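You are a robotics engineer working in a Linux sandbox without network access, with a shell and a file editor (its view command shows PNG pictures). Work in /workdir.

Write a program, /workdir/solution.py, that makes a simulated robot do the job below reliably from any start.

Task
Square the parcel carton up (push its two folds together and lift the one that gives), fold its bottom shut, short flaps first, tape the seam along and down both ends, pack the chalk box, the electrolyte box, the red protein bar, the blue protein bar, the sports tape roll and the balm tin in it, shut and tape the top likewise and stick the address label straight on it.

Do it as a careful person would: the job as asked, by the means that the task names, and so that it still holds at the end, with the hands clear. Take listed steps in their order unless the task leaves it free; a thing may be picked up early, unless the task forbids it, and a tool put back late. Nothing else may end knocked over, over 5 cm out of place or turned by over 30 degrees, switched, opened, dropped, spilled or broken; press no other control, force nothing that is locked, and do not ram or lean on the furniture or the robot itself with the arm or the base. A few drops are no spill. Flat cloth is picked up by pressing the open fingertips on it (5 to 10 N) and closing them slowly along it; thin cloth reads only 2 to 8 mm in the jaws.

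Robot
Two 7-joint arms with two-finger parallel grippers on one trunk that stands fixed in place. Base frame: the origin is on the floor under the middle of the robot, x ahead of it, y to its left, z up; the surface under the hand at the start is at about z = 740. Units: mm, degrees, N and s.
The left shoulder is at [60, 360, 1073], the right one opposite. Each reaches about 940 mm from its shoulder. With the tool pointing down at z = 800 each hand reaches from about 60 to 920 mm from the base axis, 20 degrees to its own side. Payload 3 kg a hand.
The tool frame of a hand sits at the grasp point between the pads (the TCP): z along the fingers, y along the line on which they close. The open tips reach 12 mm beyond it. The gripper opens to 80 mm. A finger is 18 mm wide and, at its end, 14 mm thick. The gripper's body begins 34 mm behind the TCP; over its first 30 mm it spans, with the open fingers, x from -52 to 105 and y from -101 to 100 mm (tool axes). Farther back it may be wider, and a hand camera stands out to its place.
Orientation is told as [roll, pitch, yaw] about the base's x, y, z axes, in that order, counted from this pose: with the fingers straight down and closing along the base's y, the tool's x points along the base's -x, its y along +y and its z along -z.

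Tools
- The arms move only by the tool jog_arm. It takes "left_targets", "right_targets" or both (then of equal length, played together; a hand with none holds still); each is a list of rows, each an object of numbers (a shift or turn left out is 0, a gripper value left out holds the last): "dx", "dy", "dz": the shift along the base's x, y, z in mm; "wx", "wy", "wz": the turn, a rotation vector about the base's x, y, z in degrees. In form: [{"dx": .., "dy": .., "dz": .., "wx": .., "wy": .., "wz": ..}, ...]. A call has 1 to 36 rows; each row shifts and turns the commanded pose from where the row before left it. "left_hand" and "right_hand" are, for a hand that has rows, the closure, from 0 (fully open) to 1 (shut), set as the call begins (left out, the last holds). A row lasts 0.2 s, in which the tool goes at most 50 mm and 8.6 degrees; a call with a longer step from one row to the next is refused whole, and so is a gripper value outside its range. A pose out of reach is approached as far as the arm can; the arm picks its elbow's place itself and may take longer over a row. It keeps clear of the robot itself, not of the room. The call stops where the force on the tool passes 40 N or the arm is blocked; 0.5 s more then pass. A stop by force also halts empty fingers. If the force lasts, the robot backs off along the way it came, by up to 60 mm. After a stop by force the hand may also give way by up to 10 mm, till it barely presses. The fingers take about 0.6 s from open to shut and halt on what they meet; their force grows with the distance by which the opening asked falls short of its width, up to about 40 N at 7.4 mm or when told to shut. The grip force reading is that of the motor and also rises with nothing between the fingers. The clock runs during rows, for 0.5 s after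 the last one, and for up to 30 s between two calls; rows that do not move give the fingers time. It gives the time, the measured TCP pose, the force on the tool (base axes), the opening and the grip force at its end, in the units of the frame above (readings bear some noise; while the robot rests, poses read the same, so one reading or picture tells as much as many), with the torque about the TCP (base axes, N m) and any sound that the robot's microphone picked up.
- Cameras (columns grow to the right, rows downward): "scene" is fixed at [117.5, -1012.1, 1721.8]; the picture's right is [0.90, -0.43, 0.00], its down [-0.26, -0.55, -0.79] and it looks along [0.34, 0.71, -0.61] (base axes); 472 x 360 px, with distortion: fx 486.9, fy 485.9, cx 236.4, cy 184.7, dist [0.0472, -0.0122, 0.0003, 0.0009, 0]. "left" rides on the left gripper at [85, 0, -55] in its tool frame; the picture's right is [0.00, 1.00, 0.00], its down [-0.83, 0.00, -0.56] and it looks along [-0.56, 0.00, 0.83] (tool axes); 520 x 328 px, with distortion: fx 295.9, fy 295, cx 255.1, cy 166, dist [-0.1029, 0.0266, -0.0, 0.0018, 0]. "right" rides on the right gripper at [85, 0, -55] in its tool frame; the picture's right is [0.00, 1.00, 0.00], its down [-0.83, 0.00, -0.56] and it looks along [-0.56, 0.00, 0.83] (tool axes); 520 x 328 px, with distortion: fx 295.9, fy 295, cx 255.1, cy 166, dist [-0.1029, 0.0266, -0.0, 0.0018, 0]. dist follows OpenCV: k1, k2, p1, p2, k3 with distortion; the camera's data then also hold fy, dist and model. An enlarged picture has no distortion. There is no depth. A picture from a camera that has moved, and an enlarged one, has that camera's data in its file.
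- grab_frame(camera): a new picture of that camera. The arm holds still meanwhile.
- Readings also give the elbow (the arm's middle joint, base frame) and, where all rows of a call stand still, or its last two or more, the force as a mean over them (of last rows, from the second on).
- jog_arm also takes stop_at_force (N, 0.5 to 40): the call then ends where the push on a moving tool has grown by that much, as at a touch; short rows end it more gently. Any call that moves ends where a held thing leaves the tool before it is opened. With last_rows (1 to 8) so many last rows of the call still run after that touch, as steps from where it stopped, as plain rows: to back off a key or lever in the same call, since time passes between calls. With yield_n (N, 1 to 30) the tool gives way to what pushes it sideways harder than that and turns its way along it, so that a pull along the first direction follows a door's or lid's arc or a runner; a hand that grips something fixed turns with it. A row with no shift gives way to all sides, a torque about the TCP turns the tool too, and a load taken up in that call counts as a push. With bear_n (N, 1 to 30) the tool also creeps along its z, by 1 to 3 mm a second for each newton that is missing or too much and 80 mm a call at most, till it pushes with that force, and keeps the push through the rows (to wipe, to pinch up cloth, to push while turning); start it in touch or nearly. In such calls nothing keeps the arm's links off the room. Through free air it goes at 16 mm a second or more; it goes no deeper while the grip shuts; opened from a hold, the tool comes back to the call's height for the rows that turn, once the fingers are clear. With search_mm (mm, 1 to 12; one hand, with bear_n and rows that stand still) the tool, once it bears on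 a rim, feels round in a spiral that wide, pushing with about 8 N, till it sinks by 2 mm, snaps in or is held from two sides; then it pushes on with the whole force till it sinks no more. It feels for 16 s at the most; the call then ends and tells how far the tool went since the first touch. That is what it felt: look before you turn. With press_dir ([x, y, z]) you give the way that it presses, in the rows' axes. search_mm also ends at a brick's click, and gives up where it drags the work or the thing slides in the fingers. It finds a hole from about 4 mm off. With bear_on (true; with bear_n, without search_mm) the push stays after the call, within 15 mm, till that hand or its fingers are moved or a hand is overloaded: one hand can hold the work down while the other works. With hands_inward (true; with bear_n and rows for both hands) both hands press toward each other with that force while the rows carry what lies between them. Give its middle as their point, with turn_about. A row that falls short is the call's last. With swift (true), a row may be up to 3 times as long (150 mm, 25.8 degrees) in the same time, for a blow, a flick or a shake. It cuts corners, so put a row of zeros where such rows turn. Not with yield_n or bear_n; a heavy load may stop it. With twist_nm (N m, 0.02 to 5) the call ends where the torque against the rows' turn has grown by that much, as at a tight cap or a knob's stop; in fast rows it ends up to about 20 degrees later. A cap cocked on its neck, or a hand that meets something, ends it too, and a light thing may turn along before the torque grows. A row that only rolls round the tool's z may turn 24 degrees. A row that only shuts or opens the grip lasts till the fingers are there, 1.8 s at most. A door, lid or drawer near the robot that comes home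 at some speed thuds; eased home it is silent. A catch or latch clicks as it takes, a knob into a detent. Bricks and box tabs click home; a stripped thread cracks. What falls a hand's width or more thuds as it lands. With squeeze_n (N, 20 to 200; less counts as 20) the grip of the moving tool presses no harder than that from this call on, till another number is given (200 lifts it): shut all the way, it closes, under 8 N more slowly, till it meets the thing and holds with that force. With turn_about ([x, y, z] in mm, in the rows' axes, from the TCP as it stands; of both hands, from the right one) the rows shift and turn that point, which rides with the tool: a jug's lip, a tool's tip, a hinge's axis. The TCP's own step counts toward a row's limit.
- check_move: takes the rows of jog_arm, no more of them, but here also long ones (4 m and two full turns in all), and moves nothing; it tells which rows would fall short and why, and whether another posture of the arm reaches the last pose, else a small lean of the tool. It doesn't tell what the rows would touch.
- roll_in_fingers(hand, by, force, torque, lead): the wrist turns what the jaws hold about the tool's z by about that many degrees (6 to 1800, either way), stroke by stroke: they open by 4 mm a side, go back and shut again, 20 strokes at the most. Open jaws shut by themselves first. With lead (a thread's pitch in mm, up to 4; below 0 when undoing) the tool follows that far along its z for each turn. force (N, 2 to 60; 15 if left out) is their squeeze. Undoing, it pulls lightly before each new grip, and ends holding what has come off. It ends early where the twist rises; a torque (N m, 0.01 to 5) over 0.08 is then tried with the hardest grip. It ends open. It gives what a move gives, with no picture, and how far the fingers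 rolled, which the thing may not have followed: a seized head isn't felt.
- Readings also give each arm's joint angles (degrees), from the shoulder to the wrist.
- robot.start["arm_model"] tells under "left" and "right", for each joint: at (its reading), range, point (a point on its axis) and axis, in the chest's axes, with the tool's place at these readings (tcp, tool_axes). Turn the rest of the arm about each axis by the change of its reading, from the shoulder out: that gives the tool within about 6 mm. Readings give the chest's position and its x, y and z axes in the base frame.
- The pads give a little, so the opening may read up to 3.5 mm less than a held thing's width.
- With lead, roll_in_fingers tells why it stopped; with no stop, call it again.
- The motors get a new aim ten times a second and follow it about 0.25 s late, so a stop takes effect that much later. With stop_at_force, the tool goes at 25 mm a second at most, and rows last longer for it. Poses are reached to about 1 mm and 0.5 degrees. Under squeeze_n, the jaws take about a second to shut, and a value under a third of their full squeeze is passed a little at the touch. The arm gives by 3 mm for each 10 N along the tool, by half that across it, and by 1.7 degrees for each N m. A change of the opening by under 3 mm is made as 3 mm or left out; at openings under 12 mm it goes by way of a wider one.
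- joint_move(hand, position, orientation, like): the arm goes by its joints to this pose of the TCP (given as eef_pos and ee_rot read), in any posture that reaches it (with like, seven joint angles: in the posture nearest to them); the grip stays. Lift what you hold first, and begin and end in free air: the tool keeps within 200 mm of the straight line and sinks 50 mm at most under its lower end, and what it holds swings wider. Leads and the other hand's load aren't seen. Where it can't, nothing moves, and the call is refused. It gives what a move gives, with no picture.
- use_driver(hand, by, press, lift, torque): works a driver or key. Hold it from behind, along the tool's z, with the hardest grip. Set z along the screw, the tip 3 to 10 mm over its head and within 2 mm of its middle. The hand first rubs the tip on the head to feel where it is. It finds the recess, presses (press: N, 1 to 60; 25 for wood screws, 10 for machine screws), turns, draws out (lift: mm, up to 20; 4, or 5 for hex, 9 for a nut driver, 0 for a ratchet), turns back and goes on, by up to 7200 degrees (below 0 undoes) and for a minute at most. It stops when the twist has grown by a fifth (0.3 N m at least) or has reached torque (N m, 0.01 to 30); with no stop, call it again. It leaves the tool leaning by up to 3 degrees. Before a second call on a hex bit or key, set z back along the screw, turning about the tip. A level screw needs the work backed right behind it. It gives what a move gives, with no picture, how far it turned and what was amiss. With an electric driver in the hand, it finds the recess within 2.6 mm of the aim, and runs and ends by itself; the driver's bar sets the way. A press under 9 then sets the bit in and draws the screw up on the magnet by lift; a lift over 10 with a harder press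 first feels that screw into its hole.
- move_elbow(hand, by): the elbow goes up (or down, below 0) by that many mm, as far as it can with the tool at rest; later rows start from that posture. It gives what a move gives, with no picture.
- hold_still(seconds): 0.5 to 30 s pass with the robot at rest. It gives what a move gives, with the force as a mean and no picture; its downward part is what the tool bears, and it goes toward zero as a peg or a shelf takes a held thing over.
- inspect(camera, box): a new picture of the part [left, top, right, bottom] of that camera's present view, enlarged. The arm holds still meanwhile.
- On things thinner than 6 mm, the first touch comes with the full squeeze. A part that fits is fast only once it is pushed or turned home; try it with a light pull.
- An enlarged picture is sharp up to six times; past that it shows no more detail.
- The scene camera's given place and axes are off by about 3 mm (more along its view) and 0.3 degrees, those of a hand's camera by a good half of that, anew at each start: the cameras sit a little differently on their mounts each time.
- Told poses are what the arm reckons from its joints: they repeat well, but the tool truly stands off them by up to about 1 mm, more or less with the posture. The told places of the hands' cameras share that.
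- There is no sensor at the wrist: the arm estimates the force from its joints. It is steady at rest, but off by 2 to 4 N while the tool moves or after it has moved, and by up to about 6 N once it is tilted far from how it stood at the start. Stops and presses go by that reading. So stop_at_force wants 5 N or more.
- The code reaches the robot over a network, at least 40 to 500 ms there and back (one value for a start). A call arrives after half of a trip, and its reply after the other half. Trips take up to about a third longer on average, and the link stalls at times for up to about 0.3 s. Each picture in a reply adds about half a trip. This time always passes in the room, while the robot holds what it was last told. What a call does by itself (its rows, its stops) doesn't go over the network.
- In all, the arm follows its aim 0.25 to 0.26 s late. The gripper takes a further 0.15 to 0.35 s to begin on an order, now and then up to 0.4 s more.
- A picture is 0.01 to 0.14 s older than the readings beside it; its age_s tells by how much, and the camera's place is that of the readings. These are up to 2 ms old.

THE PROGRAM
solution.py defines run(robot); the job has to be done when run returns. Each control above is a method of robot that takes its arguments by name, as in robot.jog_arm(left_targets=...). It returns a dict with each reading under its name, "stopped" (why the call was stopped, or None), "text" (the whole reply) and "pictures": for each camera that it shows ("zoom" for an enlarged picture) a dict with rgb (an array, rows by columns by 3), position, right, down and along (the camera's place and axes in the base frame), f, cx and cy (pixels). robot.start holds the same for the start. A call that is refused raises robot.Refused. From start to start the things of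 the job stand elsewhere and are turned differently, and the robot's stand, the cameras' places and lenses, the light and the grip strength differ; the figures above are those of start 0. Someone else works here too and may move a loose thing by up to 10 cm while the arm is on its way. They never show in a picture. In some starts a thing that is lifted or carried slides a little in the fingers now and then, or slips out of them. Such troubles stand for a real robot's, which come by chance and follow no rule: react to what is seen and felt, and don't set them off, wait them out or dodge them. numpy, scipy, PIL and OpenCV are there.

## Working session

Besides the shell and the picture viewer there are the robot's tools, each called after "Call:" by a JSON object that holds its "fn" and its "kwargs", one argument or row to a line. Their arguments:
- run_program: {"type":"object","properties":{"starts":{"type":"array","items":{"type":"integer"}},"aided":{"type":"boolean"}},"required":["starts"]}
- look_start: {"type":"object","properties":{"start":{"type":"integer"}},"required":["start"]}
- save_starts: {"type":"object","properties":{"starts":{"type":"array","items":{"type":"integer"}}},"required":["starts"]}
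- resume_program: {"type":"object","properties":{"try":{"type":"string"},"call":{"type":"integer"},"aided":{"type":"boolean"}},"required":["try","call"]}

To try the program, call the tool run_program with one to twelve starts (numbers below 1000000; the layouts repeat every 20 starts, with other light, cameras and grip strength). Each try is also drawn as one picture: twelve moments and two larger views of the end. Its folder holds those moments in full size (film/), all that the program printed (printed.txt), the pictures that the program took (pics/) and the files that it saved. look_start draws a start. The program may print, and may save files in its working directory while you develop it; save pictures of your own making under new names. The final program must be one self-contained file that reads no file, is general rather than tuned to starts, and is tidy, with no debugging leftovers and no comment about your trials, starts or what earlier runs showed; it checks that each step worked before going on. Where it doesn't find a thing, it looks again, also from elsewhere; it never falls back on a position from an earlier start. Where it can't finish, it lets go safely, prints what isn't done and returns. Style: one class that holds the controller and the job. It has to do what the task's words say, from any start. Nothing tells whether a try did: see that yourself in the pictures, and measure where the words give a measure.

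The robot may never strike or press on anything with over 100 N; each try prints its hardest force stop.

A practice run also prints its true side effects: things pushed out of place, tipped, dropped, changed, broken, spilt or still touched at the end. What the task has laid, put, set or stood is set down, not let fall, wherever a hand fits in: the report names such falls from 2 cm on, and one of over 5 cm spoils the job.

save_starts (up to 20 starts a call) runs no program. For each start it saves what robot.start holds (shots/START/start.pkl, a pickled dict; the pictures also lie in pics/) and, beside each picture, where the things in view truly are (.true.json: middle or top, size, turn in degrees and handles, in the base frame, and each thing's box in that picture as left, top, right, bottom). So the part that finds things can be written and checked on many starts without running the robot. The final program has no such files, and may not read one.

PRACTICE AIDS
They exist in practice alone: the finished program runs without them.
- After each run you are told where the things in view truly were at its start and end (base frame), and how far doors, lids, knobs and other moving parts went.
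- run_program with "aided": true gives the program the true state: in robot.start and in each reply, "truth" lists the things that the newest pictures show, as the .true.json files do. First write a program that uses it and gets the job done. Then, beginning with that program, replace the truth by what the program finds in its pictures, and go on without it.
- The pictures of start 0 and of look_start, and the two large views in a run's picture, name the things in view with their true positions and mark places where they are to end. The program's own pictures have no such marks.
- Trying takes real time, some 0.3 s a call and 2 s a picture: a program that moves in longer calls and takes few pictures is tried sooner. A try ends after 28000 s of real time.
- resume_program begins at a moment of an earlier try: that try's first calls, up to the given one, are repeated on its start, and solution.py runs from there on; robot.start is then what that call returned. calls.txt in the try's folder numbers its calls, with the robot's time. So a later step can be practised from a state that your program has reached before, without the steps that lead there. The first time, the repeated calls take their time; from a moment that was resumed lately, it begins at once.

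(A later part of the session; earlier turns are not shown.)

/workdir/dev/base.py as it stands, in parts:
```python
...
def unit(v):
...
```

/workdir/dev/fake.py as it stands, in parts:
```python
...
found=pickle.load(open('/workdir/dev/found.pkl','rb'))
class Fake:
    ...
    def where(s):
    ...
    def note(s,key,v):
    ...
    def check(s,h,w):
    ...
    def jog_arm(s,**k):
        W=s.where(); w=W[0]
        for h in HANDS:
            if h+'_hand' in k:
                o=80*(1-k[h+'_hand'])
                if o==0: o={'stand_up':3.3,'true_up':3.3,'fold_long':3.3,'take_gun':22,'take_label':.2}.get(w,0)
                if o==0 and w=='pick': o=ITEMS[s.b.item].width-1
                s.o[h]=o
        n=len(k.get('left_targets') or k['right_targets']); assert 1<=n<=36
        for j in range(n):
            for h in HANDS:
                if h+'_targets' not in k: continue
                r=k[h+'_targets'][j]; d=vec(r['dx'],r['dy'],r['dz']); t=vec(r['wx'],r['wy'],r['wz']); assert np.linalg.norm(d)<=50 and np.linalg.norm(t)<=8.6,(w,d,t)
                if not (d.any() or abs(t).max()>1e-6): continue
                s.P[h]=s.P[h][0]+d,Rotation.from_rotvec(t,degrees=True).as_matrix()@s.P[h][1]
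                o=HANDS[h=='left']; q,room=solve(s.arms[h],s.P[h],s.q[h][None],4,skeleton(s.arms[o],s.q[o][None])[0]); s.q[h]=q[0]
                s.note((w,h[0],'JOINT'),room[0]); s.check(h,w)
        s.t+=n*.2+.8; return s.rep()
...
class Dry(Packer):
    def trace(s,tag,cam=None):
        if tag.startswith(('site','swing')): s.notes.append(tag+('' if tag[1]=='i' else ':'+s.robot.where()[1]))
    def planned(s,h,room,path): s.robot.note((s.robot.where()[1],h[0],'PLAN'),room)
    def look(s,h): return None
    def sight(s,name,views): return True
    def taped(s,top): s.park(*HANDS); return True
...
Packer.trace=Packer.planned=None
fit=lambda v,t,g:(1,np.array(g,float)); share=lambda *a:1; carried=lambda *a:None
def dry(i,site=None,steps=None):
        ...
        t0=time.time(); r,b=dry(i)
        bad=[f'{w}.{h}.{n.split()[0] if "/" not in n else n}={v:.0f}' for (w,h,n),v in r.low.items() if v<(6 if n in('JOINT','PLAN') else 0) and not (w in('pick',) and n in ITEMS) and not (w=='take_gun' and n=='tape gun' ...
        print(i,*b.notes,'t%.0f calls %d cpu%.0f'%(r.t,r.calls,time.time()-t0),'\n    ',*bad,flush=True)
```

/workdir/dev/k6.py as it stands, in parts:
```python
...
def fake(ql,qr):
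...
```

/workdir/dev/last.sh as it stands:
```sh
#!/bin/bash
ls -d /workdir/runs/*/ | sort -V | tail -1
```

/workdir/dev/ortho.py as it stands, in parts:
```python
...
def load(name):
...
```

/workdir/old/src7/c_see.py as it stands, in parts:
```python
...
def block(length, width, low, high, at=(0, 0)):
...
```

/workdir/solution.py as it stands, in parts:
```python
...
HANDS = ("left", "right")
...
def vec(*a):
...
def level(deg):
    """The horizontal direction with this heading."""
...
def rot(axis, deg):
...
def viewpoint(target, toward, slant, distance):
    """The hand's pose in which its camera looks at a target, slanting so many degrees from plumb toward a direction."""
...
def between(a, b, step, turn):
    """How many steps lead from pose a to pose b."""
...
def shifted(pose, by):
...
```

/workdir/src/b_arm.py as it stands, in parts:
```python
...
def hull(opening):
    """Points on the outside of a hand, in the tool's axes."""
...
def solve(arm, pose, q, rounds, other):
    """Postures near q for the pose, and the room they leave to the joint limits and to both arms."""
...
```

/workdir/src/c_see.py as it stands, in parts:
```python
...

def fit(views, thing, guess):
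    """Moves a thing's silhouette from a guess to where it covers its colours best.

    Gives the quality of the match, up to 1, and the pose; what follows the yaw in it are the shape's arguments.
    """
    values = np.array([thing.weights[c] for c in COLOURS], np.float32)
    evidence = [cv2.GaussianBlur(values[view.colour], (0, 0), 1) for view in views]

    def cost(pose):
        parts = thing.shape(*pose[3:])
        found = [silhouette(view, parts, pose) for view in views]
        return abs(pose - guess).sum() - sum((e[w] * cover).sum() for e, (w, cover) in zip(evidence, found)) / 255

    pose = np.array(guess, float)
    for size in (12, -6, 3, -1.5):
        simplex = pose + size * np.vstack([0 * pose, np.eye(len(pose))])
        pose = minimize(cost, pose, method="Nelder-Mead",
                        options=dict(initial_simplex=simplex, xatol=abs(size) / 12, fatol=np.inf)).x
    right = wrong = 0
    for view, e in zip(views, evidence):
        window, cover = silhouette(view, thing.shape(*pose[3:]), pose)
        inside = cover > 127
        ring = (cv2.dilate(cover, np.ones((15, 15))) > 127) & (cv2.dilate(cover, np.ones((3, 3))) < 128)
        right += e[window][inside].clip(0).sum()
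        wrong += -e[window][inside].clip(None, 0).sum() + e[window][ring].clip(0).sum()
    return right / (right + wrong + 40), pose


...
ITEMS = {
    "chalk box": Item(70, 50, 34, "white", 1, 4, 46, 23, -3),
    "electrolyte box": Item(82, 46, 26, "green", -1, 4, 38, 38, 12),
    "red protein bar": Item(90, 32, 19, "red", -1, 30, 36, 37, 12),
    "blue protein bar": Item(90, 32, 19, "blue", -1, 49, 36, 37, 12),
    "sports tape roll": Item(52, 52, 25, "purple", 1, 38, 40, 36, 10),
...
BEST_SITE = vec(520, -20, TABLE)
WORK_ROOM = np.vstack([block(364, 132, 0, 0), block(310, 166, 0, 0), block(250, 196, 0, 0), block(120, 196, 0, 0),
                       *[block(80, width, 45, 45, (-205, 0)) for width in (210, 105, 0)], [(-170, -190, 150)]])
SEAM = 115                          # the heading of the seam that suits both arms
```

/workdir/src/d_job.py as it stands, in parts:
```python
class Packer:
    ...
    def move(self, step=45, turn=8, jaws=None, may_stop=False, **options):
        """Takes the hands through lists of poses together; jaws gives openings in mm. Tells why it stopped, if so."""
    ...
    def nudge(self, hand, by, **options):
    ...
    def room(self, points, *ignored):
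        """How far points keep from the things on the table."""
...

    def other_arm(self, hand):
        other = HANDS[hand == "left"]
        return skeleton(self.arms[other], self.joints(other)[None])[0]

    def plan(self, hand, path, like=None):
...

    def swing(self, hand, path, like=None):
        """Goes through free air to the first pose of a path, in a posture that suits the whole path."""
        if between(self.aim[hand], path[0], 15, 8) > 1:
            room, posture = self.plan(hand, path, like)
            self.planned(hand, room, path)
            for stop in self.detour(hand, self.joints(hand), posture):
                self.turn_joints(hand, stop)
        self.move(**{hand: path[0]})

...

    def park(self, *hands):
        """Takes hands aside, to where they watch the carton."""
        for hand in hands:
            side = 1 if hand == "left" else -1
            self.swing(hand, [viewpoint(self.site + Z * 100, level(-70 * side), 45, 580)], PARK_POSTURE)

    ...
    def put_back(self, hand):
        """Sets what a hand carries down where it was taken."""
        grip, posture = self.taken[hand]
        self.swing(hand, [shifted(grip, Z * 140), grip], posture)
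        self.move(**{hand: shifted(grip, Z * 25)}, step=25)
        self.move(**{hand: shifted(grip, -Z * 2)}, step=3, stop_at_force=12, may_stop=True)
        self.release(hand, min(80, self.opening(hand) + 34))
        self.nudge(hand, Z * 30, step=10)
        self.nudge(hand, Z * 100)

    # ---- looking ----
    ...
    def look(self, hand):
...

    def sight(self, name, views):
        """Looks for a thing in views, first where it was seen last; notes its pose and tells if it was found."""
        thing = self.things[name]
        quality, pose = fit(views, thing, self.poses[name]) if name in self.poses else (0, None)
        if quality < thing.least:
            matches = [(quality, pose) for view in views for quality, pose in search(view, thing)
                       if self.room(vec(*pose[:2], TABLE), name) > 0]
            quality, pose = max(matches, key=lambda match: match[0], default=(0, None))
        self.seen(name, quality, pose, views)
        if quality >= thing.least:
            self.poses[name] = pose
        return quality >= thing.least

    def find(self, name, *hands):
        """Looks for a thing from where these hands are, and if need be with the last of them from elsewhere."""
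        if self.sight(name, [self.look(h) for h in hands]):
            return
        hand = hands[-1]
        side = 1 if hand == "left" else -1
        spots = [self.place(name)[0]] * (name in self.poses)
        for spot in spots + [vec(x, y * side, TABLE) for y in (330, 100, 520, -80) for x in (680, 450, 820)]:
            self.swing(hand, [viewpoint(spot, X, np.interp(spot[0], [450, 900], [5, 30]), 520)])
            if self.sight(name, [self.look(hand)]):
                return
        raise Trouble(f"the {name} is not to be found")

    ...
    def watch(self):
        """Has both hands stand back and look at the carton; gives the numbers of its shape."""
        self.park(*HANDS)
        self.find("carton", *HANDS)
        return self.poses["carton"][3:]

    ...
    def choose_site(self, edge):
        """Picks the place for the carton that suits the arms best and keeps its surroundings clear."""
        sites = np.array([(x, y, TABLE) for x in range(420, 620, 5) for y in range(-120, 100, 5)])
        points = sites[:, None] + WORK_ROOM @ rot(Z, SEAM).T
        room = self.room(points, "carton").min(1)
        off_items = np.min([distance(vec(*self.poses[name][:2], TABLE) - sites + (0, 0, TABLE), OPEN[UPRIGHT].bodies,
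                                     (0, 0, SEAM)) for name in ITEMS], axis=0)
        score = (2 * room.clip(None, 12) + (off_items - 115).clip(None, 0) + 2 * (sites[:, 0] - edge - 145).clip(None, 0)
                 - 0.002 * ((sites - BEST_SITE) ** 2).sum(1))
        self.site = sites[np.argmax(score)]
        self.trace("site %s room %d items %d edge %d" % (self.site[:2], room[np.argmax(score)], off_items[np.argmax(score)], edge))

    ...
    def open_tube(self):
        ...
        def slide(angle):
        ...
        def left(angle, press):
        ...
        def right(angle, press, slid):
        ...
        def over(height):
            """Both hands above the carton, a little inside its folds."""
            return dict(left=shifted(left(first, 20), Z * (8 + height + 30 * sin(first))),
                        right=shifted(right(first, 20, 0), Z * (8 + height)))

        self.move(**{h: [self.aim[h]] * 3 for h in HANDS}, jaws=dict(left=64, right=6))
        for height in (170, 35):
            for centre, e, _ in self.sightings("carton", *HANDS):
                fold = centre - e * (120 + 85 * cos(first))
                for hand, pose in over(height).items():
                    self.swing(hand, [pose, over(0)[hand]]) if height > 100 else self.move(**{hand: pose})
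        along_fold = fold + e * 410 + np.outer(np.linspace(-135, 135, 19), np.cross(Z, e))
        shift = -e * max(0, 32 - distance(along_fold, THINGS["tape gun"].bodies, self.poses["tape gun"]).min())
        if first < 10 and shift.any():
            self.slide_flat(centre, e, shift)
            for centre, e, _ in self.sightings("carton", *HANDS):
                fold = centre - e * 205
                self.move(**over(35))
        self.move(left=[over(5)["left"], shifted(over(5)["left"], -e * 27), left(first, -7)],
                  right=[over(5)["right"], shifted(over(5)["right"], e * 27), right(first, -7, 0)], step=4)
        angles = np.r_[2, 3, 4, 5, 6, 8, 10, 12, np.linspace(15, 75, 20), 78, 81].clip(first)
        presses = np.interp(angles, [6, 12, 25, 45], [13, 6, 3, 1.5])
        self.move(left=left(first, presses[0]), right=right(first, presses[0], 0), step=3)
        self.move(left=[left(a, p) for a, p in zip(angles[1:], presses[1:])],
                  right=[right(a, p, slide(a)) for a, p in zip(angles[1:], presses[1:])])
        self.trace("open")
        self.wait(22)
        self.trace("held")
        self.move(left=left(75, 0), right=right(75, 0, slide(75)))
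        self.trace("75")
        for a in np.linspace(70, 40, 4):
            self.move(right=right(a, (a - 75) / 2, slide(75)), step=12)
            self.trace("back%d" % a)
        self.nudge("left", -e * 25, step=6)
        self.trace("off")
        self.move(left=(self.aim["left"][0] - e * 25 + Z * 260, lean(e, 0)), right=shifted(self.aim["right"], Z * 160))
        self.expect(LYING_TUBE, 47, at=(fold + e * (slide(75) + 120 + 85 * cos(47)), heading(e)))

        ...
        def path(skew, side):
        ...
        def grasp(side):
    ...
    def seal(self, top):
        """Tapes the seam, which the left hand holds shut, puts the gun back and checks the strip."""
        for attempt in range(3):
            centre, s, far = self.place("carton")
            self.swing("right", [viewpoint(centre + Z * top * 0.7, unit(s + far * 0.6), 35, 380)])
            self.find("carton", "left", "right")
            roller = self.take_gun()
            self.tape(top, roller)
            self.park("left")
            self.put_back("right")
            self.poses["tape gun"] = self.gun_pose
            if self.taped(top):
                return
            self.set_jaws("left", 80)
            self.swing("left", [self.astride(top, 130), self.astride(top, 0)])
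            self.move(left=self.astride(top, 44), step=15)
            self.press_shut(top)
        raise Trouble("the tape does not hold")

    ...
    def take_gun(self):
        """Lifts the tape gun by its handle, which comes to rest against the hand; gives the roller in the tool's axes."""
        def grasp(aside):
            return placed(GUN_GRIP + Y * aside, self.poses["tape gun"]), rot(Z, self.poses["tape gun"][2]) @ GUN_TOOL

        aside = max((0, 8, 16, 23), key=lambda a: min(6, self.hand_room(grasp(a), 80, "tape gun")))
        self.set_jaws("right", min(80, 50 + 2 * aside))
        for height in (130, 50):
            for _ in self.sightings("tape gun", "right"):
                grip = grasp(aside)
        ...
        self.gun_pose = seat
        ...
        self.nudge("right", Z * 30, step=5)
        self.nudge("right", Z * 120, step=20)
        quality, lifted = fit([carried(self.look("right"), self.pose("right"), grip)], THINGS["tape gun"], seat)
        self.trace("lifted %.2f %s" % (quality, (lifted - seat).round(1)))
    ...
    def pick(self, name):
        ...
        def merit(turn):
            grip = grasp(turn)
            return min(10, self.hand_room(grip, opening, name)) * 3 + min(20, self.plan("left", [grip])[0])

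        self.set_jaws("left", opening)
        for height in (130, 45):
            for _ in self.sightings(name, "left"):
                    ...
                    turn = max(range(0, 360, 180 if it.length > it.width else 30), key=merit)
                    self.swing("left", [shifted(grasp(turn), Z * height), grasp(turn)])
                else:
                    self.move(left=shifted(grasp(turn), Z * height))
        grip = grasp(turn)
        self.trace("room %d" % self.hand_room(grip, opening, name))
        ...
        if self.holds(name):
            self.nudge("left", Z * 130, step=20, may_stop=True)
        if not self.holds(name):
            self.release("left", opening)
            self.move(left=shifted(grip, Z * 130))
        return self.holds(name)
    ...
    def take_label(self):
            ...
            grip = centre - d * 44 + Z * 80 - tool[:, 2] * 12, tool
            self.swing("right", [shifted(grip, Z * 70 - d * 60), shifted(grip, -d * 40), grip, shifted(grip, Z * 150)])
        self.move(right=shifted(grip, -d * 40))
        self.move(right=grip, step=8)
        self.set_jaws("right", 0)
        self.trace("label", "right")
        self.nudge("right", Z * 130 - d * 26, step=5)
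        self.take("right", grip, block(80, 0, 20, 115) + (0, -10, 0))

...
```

```bash
cd /workdir && cat $(dev/last.sh)/log.txt
```

```text
== open the carton step 1 #10 t16
15   see FLAT q0.99 [488, -18, -90] err 0.3 1.7 0.2 
16   see FLAT q0.97 [487, -19, -91] err -1.4 1.4 -1.3 
17 pressed #28 t41 [488, 65, 742] -90.0 0 kw=178 lw=2 rw=2 L [-4,3,15] o64 m36 R [-6,-5,22] o6 m32
18 slid #30 t43 [490, 78, 743] -90.0 0 kw=178 lw=2 rw=2 L [0,-3,12] o64 m35 R [-1,-10,20] o6 m33
19   see FLAT q0.97 [487, -5, -92] err -1.4 0.5 -1.0 
20 open #39 t62 [486, -49, 750] -91.0 4 kw=92 lw=88 rw=88 L [-1,-1,-2] o64 m34 R [-1,-2,0] o6 m28
21 held #41 t86 [487, -48, 750] -91.0 4 kw=92 lw=88 rw=88 L [-1,-1,-2] o64 m34 R [-1,-2,0] o6 m28
22 75 #43 t87 [487, -47, 747] -91.0 2 kw=101 lw=79 rw=79 L [-1,-2,0] o64 m34 R [-1,0,1] o6 m26
23 back70 #45 t89 [486, -47, 747] -91.0 2 kw=107 lw=73 rw=73 L [-1,-1,0] o64 m34 R [0,1,2] o6 m25
24 back60 #47 t91 [486, -46, 742] -92.0 0 kw=121 lw=59 rw=59 L [-1,-1,1] o64 m34 R [-2,0,0] o6 m23
25 back50 #49 t93 [486, -45, 742] -92.0 0 kw=144 lw=36 rw=36 L [-1,-2,1] o64 m34 R [1,1,2] o6 m22
26 back40 #51 t95 [486, -45, 742] -92.0 0 kw=144 lw=36 rw=36 L [-1,-2,1] o64 m34 R [1,1,1] o6 m21
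27 off #53 t97 [486, -45, 742] -92.0 0 kw=144 lw=36 rw=36 L [1,-3,2] o64 m33 R [0,1,1] o6 m21
28   see LYING q0.99 [486, -116, -91, 36] 144 36 
29   see LYING q0.99 [484, -115, -92, 38] 36 144 36 
30   see LYING q0.99 [484, -117, -92, 38] 36 36 144 
31 open #79 t140 [484, -146, 743] -91.0 1 kw=96 lw=84 rw=84 L [-1,0,1] o64 m32 R [0,-3,0] o6 m23
32 held #81 t164 [484, -146, 743] -91.0 1 kw=96 lw=84 rw=84 L [-1,0,1] o64 m32 R [0,-3,0] o6 m23
33 75 #83 t165 [484, -144, 743] -91.0 1 kw=104 lw=76 rw=76 L [-2,0,1] o64 m33 R [0,1,1] o6 m22
34 back70 #85 t167 [484, -143, 744] -91.0 1 kw=110 lw=70 rw=70 L [-2,0,2] o64 m33 R [-1,1,0] o6 m22
35 back60 #87 t169 [483, -141, 746] -91.0 2 kw=124 lw=56 rw=56 L [-3,-1,2] o64 m33 R [0,2,2] o6 m21
36 back50 #89 t171 [483, -140, 747] -91.0 2 kw=126 lw=54 rw=54 L [-3,0,2] o64 m33 R [-1,1,1] o6 m21
37 back40 #91 t173 [483, -140, 747] -91.0 3 kw=128 lw=52 rw=52 L [-3,0,4] o64 m33 R [0,1,1] o6 m21
38 off #93 t175 [483, -118, 742] -90.0 0 kw=135 lw=45 rw=45 L [0,-2,-2] o64 m33 R [0,1,1] o6 m21
39   see LYING q0.99 [484, -181, -90, 45] 135 45 
== square it step 2 #100 t185
end t185 cpu 6
```

```bash
cd /workdir && python3 - <<'EOF'
p='/workdir/src/d_job.py'; s=open(p).read()
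def rep(a,b,n=1):
    global s
    assert s.count(a)==n,(a,s.count(a)); s=s.replace(a,b)
rep('''        self.trace("held")
        self.move(left=left(75, 0), right=right(75, 0, slide(75)))
        self.trace("75")
        for a in np.linspace(70, 40, 4):
            self.move(right=right(a, (a - 75) / 2, slide(75)), step=12)
            self.trace("back%d" % a)
        self.nudge("left", -e * 25, step=6)
        self.trace("off")
''','''        self.move(left=left(75, 0), right=right(75, 0, slide(75)))
        self.move(right=[shifted(right(a, 0, slide(75)), -Z * 6) for a in np.linspace(70, 40, 7)], step=8)
        self.trace("back")
        self.nudge("left", -e * 25, step=4)
''')
rep('right=shifted(self.aim["right"], Z * 160))','right=shifted(self.aim["right"], Z * 160 + e * 15))')
rep('''    def park(self, *hands):
''','''    def park(self, *hands, distance=560):
''')
rep('viewpoint(self.site + Z * 100, level(-70 * side), 45, 580)','viewpoint(self.site + Z * 150, level(-70 * side), 48, distance)')
rep('''            self.park("left")
            self.put_back''','''            self.park("left", distance=760)
            self.put_back''')
open(p,'w').write(s)
p='/workdir/dev/fake.py'; s=open(p).read()
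rep("s.note((w,h[0],'JOINT'),room[0]); s.check(h,w)","s.note((w,h[0],'JOINT'),solve(s.arms[h],s.P[h],q,0,np.full((1,3),1e4))[1][0]); s.note((w,h[0],'ARMS'),room[0]+15); s.check(h,w)")
rep("s.robot.note((s.robot.where()[1],h[0],'PLAN'),room)","pass")
open(p,'w').write(s)
EOF
cat > dev/sitemap.py <<'EOF'
import sys; args=sys.argv[1:]
exec(open('/workdir/dev/fake.py').read().split("if __name__")[0])
ITEMS_=dict(ITEMS)
for x in map(int,args):
    for y in (-120,-70,-20,30,80,130):
        r,b=dry(0,(x,y))
        bad=[f'{w}.{h}={v:.0f}' for (w,h,n),v in r.low.items() if n=='JOINT' and v<12 and w not in('pick','take_gun','take_label')]
        print(x,y,*bad,*[n for n in b.notes[1:]],flush=True)
EOF
export OMP_NUM_THREADS=1; (python3 dev/sitemap.py 450 480 510 > /tmp/f1.txt 2>&1 &) ; python3 dev/sitemap.py 540 570 600 > /tmp/f2.txt 2>&1; sleep 8; cat /tmp/f1.txt /tmp/f2.txt
```

```text
450 -120 tape.r=9
450 -70 fold_short.l=8 tape.r=12 tip_over.l=10
450 -20 fold_short.l=-11 tape.r=8 tip_over.l=7 stick_label.l=10
450 30 fold_short.l=-28 tape.r=7 tape.l=12 tip_over.l=6 stick_label.l=4
450 80 fold_short.l=-22 press_shut.l=12 tape.r=6 tape.l=7 tip_over.l=7 stick_label.l=-8
450 130 fold_short.l=0 fold_long.l=9 press_shut.l=10 tape.r=7 tape.l=4 tip_over.l=9 stick_label.l=-5
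480 -120 tape.r=9
480 -70 tape.r=12
480 -20 fold_short.l=9 tape.r=10
480 30 fold_short.l=7 tape.r=8 tip_over.l=11 stick_label.l=9
480 80 fold_short.l=6 tape.r=7 stick_label.l=4
480 130 fold_short.l=7 tape.r=8 tape.l=10 stick_label.l=1
510 -120 tape.r=10
510 -70 tape.r=12
510 -20 tape.r=11
510 30 fold_short.l=12 tape.r=9
510 80 fold_short.l=11 tape.r=8 stick_label.l=9
510 130 fold_long.r=10 tape.r=8 stick_label.l=7
540 -120 tape.r=9
540 -70
540 -20
540 30 tape.r=10
540 80 fold_long.r=11 tape.r=9
540 130 fold_long.r=8 tape.r=9 stick_label.l=12
570 -120 tape.r=11
570 -70 tape.r=8
570 -20
570 30 fold_long.r=12 tape.r=12
570 80 fold_long.r=8 tape.r=11
570 130 fold_long.r=3 tape.r=11
600 -120
600 -70 tape.r=8
600 -20 fold_long.r=11
600 30 fold_long.r=8
600 80 fold_long.r=2
600 130 fold_long.r=0 tape.r=12
```

```bash
cd /workdir && cat > /tmp/a.py <<'EOF'
import sys; sys.argv=sys.argv[:1]
exec(open('/workdir/dev/fake.py').read().split("if __name__")[0])
P=collections.defaultdict(list); chk=Fake.check
def check(s,h,w):
    if w[-1]!='~' and w in('true_up','fold_short','fold_long','press_shut','tape','tip_over','put_in','stick_label'):
        tcp,R=s.P[h]; pts=tcp+np.vstack([hull(s.o[h]),s.b.load[h]])@R.T
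        P[w,h].append((pts-s.b.site)@rot(Z,SEAM))
Fake.check=check
r,b=dry(0,(520,-20))
im=np.full((700,1500,3),255,np.uint8)
cols=dict(true_up=(200,200,0),fold_short=(0,160,0),fold_long=(0,0,255),press_shut=(0,0,255),tape=(0,140,255),tip_over=(255,0,0),put_in=(200,0,200),stick_label=(0,0,0))
def px(p,k): return (int(375+750*k-p[0]*.9),int(350+p[1]*.9))
for k in (0,1):
    for g in range(-400,401,50): cv2.line(im,px((g,-400),k),px((g,400),k),(230,)*3 if g%100 else (190,)*3); cv2.line(im,px((-400,g),k),px((400,g),k),(230,)*3 if g%100 else (190,)*3)
    cv2.rectangle(im,px((123,88),k),px((-123,-88),k),(30,110,170),2)
for (w,h),p in P.items():
    p=np.vstack(p); B=p@rot(Z,SEAM).T; reach=B[:,0]-0.36*B[:,2]; k=np.argmax(reach-1e3*(p[:,2]>265)); print(w,h,'lowest %.0f'%p[:,2].min(),'leaflet reach %.0f'%reach[k],p[k].round())
    for q in p[p[:,2]<60]: cv2.circle(im,px(q,0),2,cols[w],-1)
    for q in p[(p[:,2]<82)]: cv2.circle(im,px(q,1),2,cols[w],-1)
for q in WORK_ROOM: cv2.circle(im,px(q,0),6,(0,0,0),1)
cv2.imwrite('/tmp/m.png',cv2.resize(im,None,fx=.8,fy=.8,interpolation=cv2.INTER_AREA))
EOF
python3 /tmp/a.py
```

```text
true_up left lowest 240 leaflet reach -116 [154. -39. 240.]
true_up right lowest 240 leaflet reach -15 [-89. -37. 240.]
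fold_short left lowest 53 leaflet reach -24 [ 91. -74. 145.]
fold_short right lowest 53 leaflet reach 130 [-355.  -47.  175.]
fold_long left lowest 98 leaflet reach 31 [-102.  -64.  194.]
fold_long right lowest 30 leaflet reach 215 [-376. -148.  217.]
press_shut left lowest 98 leaflet reach 3 [  78. -102.  157.]
tape right lowest 39 leaflet reach 113 [-298.  -29.  110.]
tape left lowest 93 leaflet reach 126 [  48. -206.  113.]
tip_over left lowest 67 leaflet reach 57 [ 126. -161.   97.]
tip_over right lowest 42 leaflet reach 210 [-387.  -95.  111.]
put_in left lowest 6 leaflet reach 82 [-25. -81.   6.]
stick_label right lowest 57 leaflet reach 29 [-225.   20.  133.]
stick_label left lowest 102 leaflet reach 16 [-53. -57. 161.]
```

View /tmp/m.png

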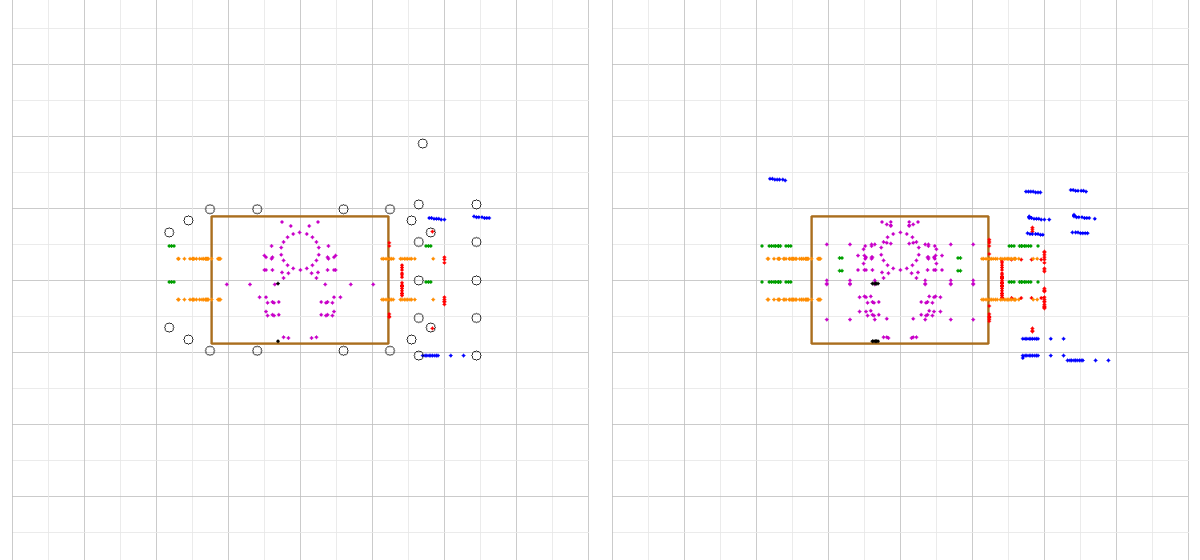

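```bash
cd /workdir && cat >> /tmp/a.py <<'EOF'
A=np.vstack([np.vstack(p) for p in P.values()]); B=A@rot(Z,SEAM).T; reach=B[:,0]-0.36*B[:,2]
print('by base y:')
for y in range(-400,200,40):
    m=(B[:,1]>=y)&(B[:,1]<y+40)&(A[:,2]<265)
    if m.any(): k=np.argmax(np.where(m,reach,-1e9)); print(y,round(reach[k]),A[k].round(),B[k].round())
EOF
python3 /tmp/a.py | sed -n '/by base/,$p'
```

```text
by base y:
-400 160 [-428.  -52.  186.] [ 228. -366.  186.]
-360 201 [-402.  -94.  151.] [ 255. -324.  151.]
-320 210 [-387.  -95.  111.] [ 250. -310.  111.]
-280 215 [-376. -148.  217.] [ 293. -278.  217.]
-240 194 [-326. -148.  217.] [ 272. -233.  217.]
-200 191 [-258. -123.   82.] [ 221. -182.   82.]
-160 212 [-251. -189.  182.] [ 277. -147.  182.]
-120 198 [-217. -189.  182.] [ 263. -117.  182.]
-80 187 [-175. -189.  160.] [245. -78. 160.]
-40 149 [-124. -189.  207.] [224. -33. 207.]
0 94 [ -42. -155.  178.] [158.  27. 178.]
40 81 [ -10. -155.  178.] [145.  56. 178.]
80 96 [  48. -171.  108.] [135. 116. 108.]
120 126 [  48. -206.  113.] [166. 130. 113.]
160 125 [  60. -268.  257.] [217. 168. 257.]
```

```bash
cd /workdir && python3 - <<'EOF'
import re
p='src/c_see.py'; s=open(p).read()
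i=s.index('WORK_ROOM = '); j=s.index('SEAM = ')
s=s[:i]+'''WORK_ROOM = np.vstack([   # the outermost places of the carton and of the hands at work on it, in its axes
    block(364, 132, 0, 0), block(310, 166, 0, 0), block(250, 196, 0, 0), block(120, 196, 0, 0),
    *[block(60, width, 42, 42, (-200, 0)) for width in (60, 140, 210)],
    [(-262, -88, 55), (-275, 112, 65), (-387, -95, 111), (-376, -148, 217), (-251, -189, 182), (-175, -189, 160),
     (-124, -189, 207), (48, -206, 113)]])
'''+s[j:]
open(p,'w').write(s)
p='src/d_job.py'; s=open(p).read()
i=s.index('        score = (2 * room'); j=s.index('        self.site = sites[np.argmax')
s=s[:i]+'''        x, y = sites.T[:2]
        reach = np.minimum(x - np.interp(y, [-100, 40], [450, 500]), 640 - x - 0.8 * y)
        score = (4 * room.clip(None, 4) + room.clip(None, 15) + (off_items - 115).clip(None, 0) + 4 * reach.clip(None, 0)
                 + 2 * (x - edge - 145).clip(None, 0) - 0.002 * ((sites - BEST_SITE) ** 2).sum(1))
'''+s[j:]
s=s.replace("for x in range(420, 620, 5) for y in range(-120, 100, 5)","for x in range(440, 620, 5) for y in range(-130, 100, 5)")
open(p,'w').write(s)
p='dev/fake.py'; s=open(p).read()
s=s.replace("v<(6 if n in('JOINT','PLAN') else 0)","v<(9 if n=='JOINT' else 0) and not (w=='open_tube' and n=='tape gun' and v>-4)")
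open(p,'w').write(s)
EOF
cat > dev/all.sh <<'EOF'
#!/bin/bash
cd /workdir; export OMP_NUM_THREADS=1; python3 dev/fake.py 0 1 2 3 4 5 6 7 8 9 > /tmp/f1.txt 2>&1 & python3 dev/fake.py 10 11 12 13 14 15 16 17 18 19 > /tmp/f2.txt 2>&1; wait; cat /tmp/f1.txt /tmp/f2.txt | sed 's/ t[0-9]* calls.*//' | paste - - | tr -s ' \t' ' '
EOF
chmod +x dev/all.sh; dev/all.sh
```

```text
0 site [535. 30.] room 16 items 120 edge 387 
1 site [470. -75.] room 14 items 106 edge 324 open_tube.l.chalk=-10 take_label.r.JOINT=8
2 site [580. -5.] room 16 items 126 edge 434 pick.l.JOINT=5
3 site [565. -30.] room 8 items 70 edge 327 
4 site [490. 10.] room 6 items 95 edge 322 take_gun.r.JOINT=-5 tape.r.JOINT=9 put_back.r.JOINT=-119 put_back.r.ARMS=-104
5 site [585. -20.] room 18 items 122 edge 436 take_label.r.JOINT=0
6 site [495. 10.] room 4 items 97 edge 322 open_tube.l.blue=-4 take_gun.r.JOINT=1 tape.r.JOINT=9 put_back.r.JOINT=1 pick.l.JOINT=2 take_label.r.JOINT=8
7 site [ 500. -105.] room -10 items 203 edge 324 fold_long.r.tape=-15 take_gun.r.JOINT=5 take_gun.r.label=-2 tape~.r.label=-5 put_back.r.JOINT=-7 put_back.r.label=-4 tip_over.r.label=-8 pick.l.JOINT=-76 pick.l.ARMS=-61 take_label.r.JOINT=-54 take_label.r.ARMS=-39
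8 site [585. -20.] room 19 items 158 edge 436 
9 site [495. 60.] room 4 items 88 edge 323 open_tube.l.blue=-4 fold_short.l.JOINT=8 tape.r.JOINT=8 pick.l.JOINT=-78 pick.l.ARMS=-63 pick.l.leaflet=-4 take_label.r.JOINT=-14 stick_label.l.JOINT=8
10 site [530. -45.] room 22 items 116 edge 384 open_tube.l.blue=-0 pick.l.JOINT=5
11 site [495. -35.] room 16 items 116 edge 323 pick.l.JOINT=8 pick.l.leaflet=-8
12 site [585. -20.] room 14 items 116 edge 436 open_tube.l.red=-7 open_tube.l.blue=-15 pick.l.JOINT=6
13 site [500. 65.] room -3 items 46 edge 322 fold_long.r.leaflet=-4 tape.r.JOINT=8 pick.l.JOINT=3 stick_label.l.JOINT=9
14 site [520. 75.] room 16 items 130 edge 324 tape.r.JOINT=9
15 site [535. -20.] room 52 items 125 edge 386 pick.l.JOINT=0 take_label.r.JOINT=-8
16 site [520. 20.] room 9 items 191 edge 326 take_gun.r.JOINT=9 pick.l.JOINT=0 take_label.r.JOINT=9
17 site [535. 15.] room 15 items 137 edge 388 
18 site [530. 55.] room 14 items 113 edge 387 
19 site [500. -15.] room 15 items 174 edge 322 pick.l.JOINT=0
```

```bash
cd /workdir && cat > dev/why.py <<'EOF'
import sys; args=sys.argv[1:]
exec(open('/workdir/dev/fake.py').read().split("if __name__")[0])
jog=Fake.jog_arm; jm=Fake.joint_move
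def show(s,h,tag):
    w=s.where()[0]
    if w in args[1].split(','): print('  ',w,getattr(s.b,'item','') if w=='pick' else '',tag,h[0],s.P[h][0].round().astype(int),np.degrees(s.q[h]).round().astype(int),'%.0f'%solve(s.arms[h],s.P[h],s.q[h][None],0,np.full((1,3),1e4))[1][0])
def jog2(s,**k):
    q=dict(s.q); r=jog(s,**k)
    for h in HANDS:
        if abs(q[h]-s.q[h]).max()>.03: show(s,h,'jog')
    return r
Fake.jog_arm=jog2
Dry.planned=lambda s,h,room,path: s.robot.where()[1] in args[1].split(',') and print('  plan %.0f'%room)
for i in args[0].split(','): print(i); dry(int(i))
EOF
python3 dev/why.py 4,6,7 take_gun,take_label | awk 'NR<75'
```

```text
4Traceback (most recent call last):
  File "/workdir/dev/why.py", line 14, in <module>
    for i in args[0].split(','): print(i); dry(int(i))
                                           ~~~^^^^^^^^
  File "<string>", line 74, in dry
  File "/workdir/src/d_job.py", line 548, in seal
    self.swing("right", [viewpoint(centre + Z * top * 0.7, unit(s + far * 0.6), 35, 380)])
    ~~~~~~~~~~^^^^^^^^^^^^^^^^^^^^^^^^^^^^^^^^^^^^^^^^^^^^^^^^^^^^^^^^^^^^^^^^^^^^^^^^^^^^
  File "/workdir/src/d_job.py", line 159, in swing
    self.planned(hand, room, path)
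    ~~~~~~~~~~~~^^^^^^^^^^^^^^^^^^
  File "/workdir/dev/why.py", line 13, in <lambda>
    Dry.planned=lambda s,h,room,path: s.robot.where()[1] in args[1].split(',') and print('  plan %.0f'%room)
                                      ~~~~~~~~~~~~~~~^^^
IndexError: list index out of range
```

```bash
cd /workdir && sed -i 's/s.robot.where()\[1\] in/s.robot.where()[0] in/' dev/why.py && python3 dev/why.py 4,6,7 take_gun,take_label | awk 'NR<75'
```

```text
4
  plan 8
   take_gun  jog r [ 441 -326  819] [ -41   15   35  149 -140    6  -52] 24
   take_gun  jog r [ 441 -326  769] [ -43   26   36  147 -144   15  -52] 20
   take_gun  jog r [ 441 -326  799] [ -44   20   38  148 -141   10  -54] 23
   take_gun  jog r [ 441 -326  919] [   9  -12  -17  170  -51   -2 -139] -5
  plan 8
   take_gun  jog r [ 441 -326  819] [ -41   15   35  149 -140    6  -52] 24
   take_gun  jog r [ 441 -326  769] [ -43   26   36  147 -144   15  -52] 20
   take_gun  jog r [ 441 -326  799] [ -44   20   38  148 -141   10  -54] 23
   take_gun  jog r [ 441 -326  919] [   9  -12  -17  170  -51   -2 -139] -5
  plan 9
   take_label  jog r [ 469 -468  828] [  5  10 -20 154 154  33 -76] 10
   take_label  jog r [ 509 -468  828] [  6  14 -20 147 155  31 -73] 9
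   take_label  jog r [ 483 -468  958] [  8 -12 -20 151 143   9 -63] 21
6
  plan 1
   take_gun  jog r [ 391 -325  819] [-105   59   76  168 -125   48 -103] 6
   take_gun  jog r [ 391 -325  769] [ -95   61   64  163 -136   48  -97] 11
   take_gun  jog r [ 391 -325  799] [ -99   55   71  165 -129   44  -97] 9
   take_gun  jog r [ 391 -325  919] [-126   52  108  173  -93   40 -118] 1
  plan 1
   take_gun  jog r [ 391 -325  819] [-105   59   76  168 -125   48 -103] 6
   take_gun  jog r [ 391 -325  769] [ -95   61   64  163 -136   48  -97] 11
   take_gun  jog r [ 391 -325  799] [ -99   55   71  165 -129   44  -97] 9
   take_gun  jog r [ 391 -325  919] [-126   52  108  173  -93   40 -118] 1
  plan 8
   take_label  jog r [ 419 -466  828] [ -1   4 -18 162 154  35 -80] 10
   take_label  jog r [ 459 -466  828] [  1   8 -17 155 155  33 -78] 9
   take_label  jog r [ 433 -466  958] [  2 -20 -16 160 142   9 -65] 14
7
  plan 7
   take_gun  jog r [ 431 -264  819] [ -53   18   56  154 -121   17  -62] 20
   take_gun  jog r [ 431 -264  769] [ -50   32   51  151 -130   27  -60] 23
   take_gun  jog r [ 431 -264  799] [ -52   24   54  153 -125   21  -61] 21
   take_gun  jog r [ 431 -264  919] [  -2  -15    9  169  -44    2 -128] 5
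  plan 7
   take_gun  jog r [ 431 -264  819] [   7   11    0  149 -135    5  -37] 25
   take_gun  jog r [ 431 -264  769] [   1   20    8  145 -146   11  -26] 18
   take_gun  jog r [ 431 -264  799] [   2   15    6  147 -140    8  -33] 24
   take_gun  jog r [ 431 -264  919] [  13  -14   -9  167  -59    5 -116] 7
  plan -54
   take_label  jog r [ 366 -401  828] [-44  -5  38 173 164  38 -84] -47
   take_label  jog r [ 406 -404  828] [-46   1  38 166 164  35 -89] -54
   take_label  jog r [ 380 -402  958] [-24 -37  35 174 143  12 -32] 0
```

```bash
cd /workdir && python3 dev/why.py 2,6,7,9,15,16,19 pick | awk '/^[0-9]/ || ($NF<8)' | uniq | head -70
```

```text
2
  plan 6
   pick blue protein bar jog l [462 346 887] [ 50  -5 -47 154 -30  32 114] 5
6
  plan 3
   pick red protein bar jog l [304 368 802] [-18  15  44 168  96 -23   1] 6
   pick red protein bar jog l [304 368 757] [-15  28  36 171  65 -31  27] 2
   pick red protein bar jog l [304 368 887] [-33  -3  48 156 159 -27 -75] 5
7
  plan 5
   pick electrolyte box jog l [390 329 762] [ 54  28 -52 161 -60 -15 113] 6
   pick electrolyte box jog l [390 329 892] [ 48 -24 -50 168 -58  32  96] 6
  plan -67
   pick red protein bar jog l [303 432 802] [-143   65   70  174 -105   51   -8] 0
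   pick red protein bar jog l [303 432 757] [-133   65   58  169 -116   47   -2] 5
   pick red protein bar jog l [303 432 887] [-162   65  102  174  -73   53  -20] -76
9
  plan -71
   pick red protein bar jog l [309 374 802] [-130   63   71  174 -102   50  -16] 0
   pick red protein bar jog l [309 374 757] [-120   64   58  169 -114   46  -11] 5
   pick red protein bar jog l [309 374 887] [-149   65  103  174  -71   54  -29] -78
15
  plan 1
   pick sports tape roll jog l [441 262 806] [ -69   53   76  148  -84   62 -202] 7
   pick sports tape roll jog l [441 262 891] [ -80   51   94  150  -70   68 -209] 0
16
  plan 4
   pick chalk box jog l [382 396 815] [  2   2  -5 169  20   8  99] 5
   pick chalk box jog l [382 396 900] [  3 -20 -12 170  -3  28 115] 4
  plan 0
   pick red protein bar jog l [347 295 887] [  99   29  -89  147 -146  -33 -134] 0
19
  plan 2
   pick electrolyte box jog l [423 409 807] [ 24   9 -31 160 -32  14 117] 2
   pick electrolyte box jog l [423 409 762] [ 25  21 -30 158 -24   4 113] 6
   pick electrolyte box jog l [423 409 892] [ 36 -13 -45 160 -39  35 119] 0
  plan 2
   pick sports tape roll jog l [335 397 806] [-124   58   75  168  -91   47  -34] 6
   pick sports tape roll jog l [335 397 891] [-139   60  102  173  -66   55  -44] 1
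```

```bash
cd /workdir && python3 - <<'EOF'
p='/workdir/src/d_job.py'; s=open(p).read()
def rep(a,b,n=1):
    global s
    assert s.count(a)==n,(a,s.count(a)); s=s.replace(a,b)
rep('''    def sight(self, name, views):
        """Looks for a thing in views, first where it was seen last; notes its pose and tells if it was found."""
        thing = self.things[name]
        quality, pose = fit(views, thing, self.poses[name]) if name in self.poses else (0, None)
''','''    def sight(self, name, views, rigid=True):
        """Looks for a thing in views, first where it was seen last; notes its pose and tells if it was found."""
        thing = self.things[name]
        quality, pose = fit(views, thing, self.poses[name], rigid) if name in self.poses else (0, None)
''')
rep('''    def find(self, name, *hands):''','''    def find(self, name, *hands, rigid=True):''')
rep('''        if self.sight(name, [self.look(h) for h in hands]):''','''        if self.sight(name, [self.look(h) for h in hands], rigid):''')
rep('''            if self.sight(name, [self.look(hand)]):''','''            if self.sight(name, [self.look(hand)], rigid):''')
rep('''        self.park(*HANDS)
        self.find("carton", *HANDS)
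''','''        self.park(*HANDS)
        self.find("carton", *HANDS, rigid=False)
''')
rep('''    def other_arm(self, hand):''','''    def raised(self, hand, pose, height):
        """A pose that much higher and, where the arm would have to fold tightly, farther from the shoulder."""
        wrist = (pose[0] - 210 * pose[1][:, 2] - self.arms[hand].points[0]) * (1, 1, 0)
        outward = max(0, 360 - np.linalg.norm(wrist)) * np.interp(height, [45, 130], [0, 1])
        return shifted(pose, Z * height + unit(wrist) * outward)

    def other_arm(self, hand):''')
rep('''        self.swing(hand, [shifted(grip, Z * 140), grip], posture)
''','''        self.swing(hand, [self.raised(hand, grip, 140), shifted(grip, Z * 45), grip], posture)
        self.move(**{hand: shifted(grip, Z * 60)})
''')
rep('''        self.nudge(hand, Z * 30, step=10)
        self.nudge(hand, Z * 100)
''','''        self.move(**{hand: shifted(grip, Z * 45)}, step=12)
        self.move(**{hand: self.raised(hand, grip, 130)})
''')
rep('''                self.swing("right", [shifted(grip, Z * height), grip, shifted(grip, Z * 150)]) if height > 100 else \\
                    self.move(right=shifted(grip, Z * height))
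''','''                self.swing("right", [self.raised("right", grip, h) for h in (height, 45, 0)], jog=height < 100)
''')
rep('''        self.nudge("right", Z * 120, step=20)
        quality, lifted''','''        self.move(right=[self.raised("right", grip, h) for h in (60, 150)], step=20)
        quality, lifted''')
rep('''    def swing(self, hand, path, like=None):
        """Goes through free air to the first pose of a path, in a posture that suits the whole path."""
        if between(self.aim[hand], path[0], 15, 8) > 1:
''','''    def swing(self, hand, path, like=None, jog=False):
        """Goes through free air to the first pose of a path, in a posture that suits the whole path."""
        if not jog and between(self.aim[hand], path[0], 15, 8) > 1:
''')
rep('''                    self.swing(hand, [pose, over(0)[hand]]) if height > 100 else self.move(**{hand: pose})
''','''                    self.swing(hand, [pose, over(0)[hand]], jog=height < 100)
''')
rep('''                    self.swing("left", [shifted(grasp(turn), Z * height), grasp(turn)])
                else:
                    self.move(left=shifted(grasp(turn), Z * height))
''','''                self.swing("left", [self.raised("left", grasp(turn), h) for h in (height, 40, 0)], jog=height < 100)
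''')
rep('for height in (130, 45):','for height in (130, 40):')
rep('''            self.nudge("left", Z * 130, step=20, may_stop=True)''','''            self.move(left=[self.raised("left", grip, h) for h in (40, 130)], step=20, may_stop=True)''')
rep('''            self.move(left=shifted(grip, Z * 130))''','''            self.move(left=[self.raised("left", grip, h) for h in (40, 130)])''')
rep('''min(20, self.plan("left", [grip])[0])''','''min(20, self.plan("left", [shifted(grip, Z * 40), grip])[0])''')
rep('''            self.swing("right", [shifted(grip, Z * 70 - d * 60), shifted(grip, -d * 40), grip, shifted(grip, Z * 150)])
        self.move(right=shifted(grip, -d * 40))
''','''            self.swing("right", [shifted(grip, Z * 70 - d * 30), shifted(grip, -d * 30), grip, shifted(grip, Z * 90)])
        self.move(right=shifted(grip, -d * 30))
''')
rep('''        self.nudge("right", Z * 130 - d * 26, step=5)
''','''        self.nudge("right", Z * 90 - d * 15, step=5)
        self.move(right=self.raised("right", grip, 140), step=15)
''')
open(p,'w').write(s)
p='/workdir/src/c_see.py'; s=open(p).read()
rep('def fit(views, thing, guess):','def fit(views, thing, guess, rigid=False):')
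rep('''    Gives the quality of the match, up to 1, and the pose; what follows the yaw in it are the shape's arguments.
''','''    Gives the quality of the match, up to 1, and the pose; what follows the yaw in it are the shape's arguments,
    which a rigid fit leaves as they are.
''')
rep('''    def cost(pose):
        parts''','''    def cost(free):
        pose = np.r_[free, guess[len(free):]]
        parts''')
rep('''    pose = np.array(guess, float)
    for size in (12, -6, 3, -1.5):
        simplex = pose + size * np.vstack([0 * pose, np.eye(len(pose))])
        pose = minimize(cost, pose, method="Nelder-Mead",
                        options=dict(initial_simplex=simplex, xatol=abs(size) / 12, fatol=np.inf)).x
''','''    free = vec(*guess[:3 if rigid else None])
    for size in (12, -6, 3, -1.5):
        simplex = free + size * np.vstack([0 * free, np.eye(len(free))])
        free = minimize(cost, free, method="Nelder-Mead",
                        options=dict(initial_simplex=simplex, xatol=abs(size) / 12, fatol=np.inf)).x
    pose = np.r_[free, guess[len(free):]]
''')
open(p,'w').write(s)
p='/workdir/dev/fake.py'; s=open(p).read()
rep('def sight(s,name,views)','def sight(s,name,views,rigid=1)'); rep('fit=lambda v,t,g:','fit=lambda v,t,g,r=0:')
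open(p,'w').write(s)
EOF
dev/all.sh; dev/mk.py
```

```text
0 site [535. 30.] room 16 items 120 edge 387 
1 site [470. -75.] room 14 items 106 edge 324 open_tube.l.chalk=-10 take_label.r.JOINT=9
2 site [580. -5.] room 16 items 126 edge 434 pick.l.JOINT=6
3 site [565. -30.] room 8 items 70 edge 327 
4 site [490. 10.] room 6 items 95 edge 322 tape.r.JOINT=9 put_back.r.JOINT=9
5 site [585. -20.] room 18 items 122 edge 436 take_label.r.JOINT=3
6 site [495. 10.] room 4 items 97 edge 322 open_tube.l.blue=-4 tape.r.JOINT=9 put_back.r.JOINT=-81 put_back.r.ARMS=-66 pick.l.JOINT=-30 pick.l.ARMS=-15 take_label.r.JOINT=9
7 site [ 500. -105.] room -10 items 203 edge 324 fold_long.r.tape=-15 take_gun.r.label=-2 put_back.r.label=-4 tip_over.r.label=-8 pick.l.JOINT=1 take_label.r.JOINT=-54 take_label.r.ARMS=-39
8 site [585. -20.] room 19 items 158 edge 436 
9 site [495. 60.] room 4 items 88 edge 323 open_tube.l.blue=-4 fold_short.l.JOINT=8 tape.r.JOINT=8 pick.l.JOINT=2 pick.l.leaflet=-4 take_label.r.JOINT=-13 stick_label.l.JOINT=8
10 site [530. -45.] room 22 items 116 edge 384 open_tube.l.blue=-0 pick.l.JOINT=5
11 site [495. -35.] room 16 items 116 edge 323 pick.l.leaflet=-8
12 site [585. -20.] room 14 items 116 edge 436 open_tube.l.red=-7 open_tube.l.blue=-15 pick.l.JOINT=6
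13 site [500. 65.] room -3 items 46 edge 322 fold_long.r.leaflet=-4 tape.r.JOINT=8 pick.l.JOINT=-28 pick.l.ARMS=-13 stick_label.l.JOINT=9
14 site [520. 75.] room 16 items 130 edge 324 tape.r.JOINT=9
15 site [535. -20.] room 52 items 125 edge 386 pick.l.JOINT=1 take_label.r.JOINT=0
16 site [520. 20.] room 9 items 191 edge 326 pick.l.JOINT=1 take_label.r.JOINT=9
17 site [535. 15.] room 15 items 137 edge 388 
18 site [530. 55.] room 14 items 113 edge 387 
19 site [500. -15.] room 15 items 174 edge 322 pick.l.JOINT=-149 pick.l.ARMS=-134
```

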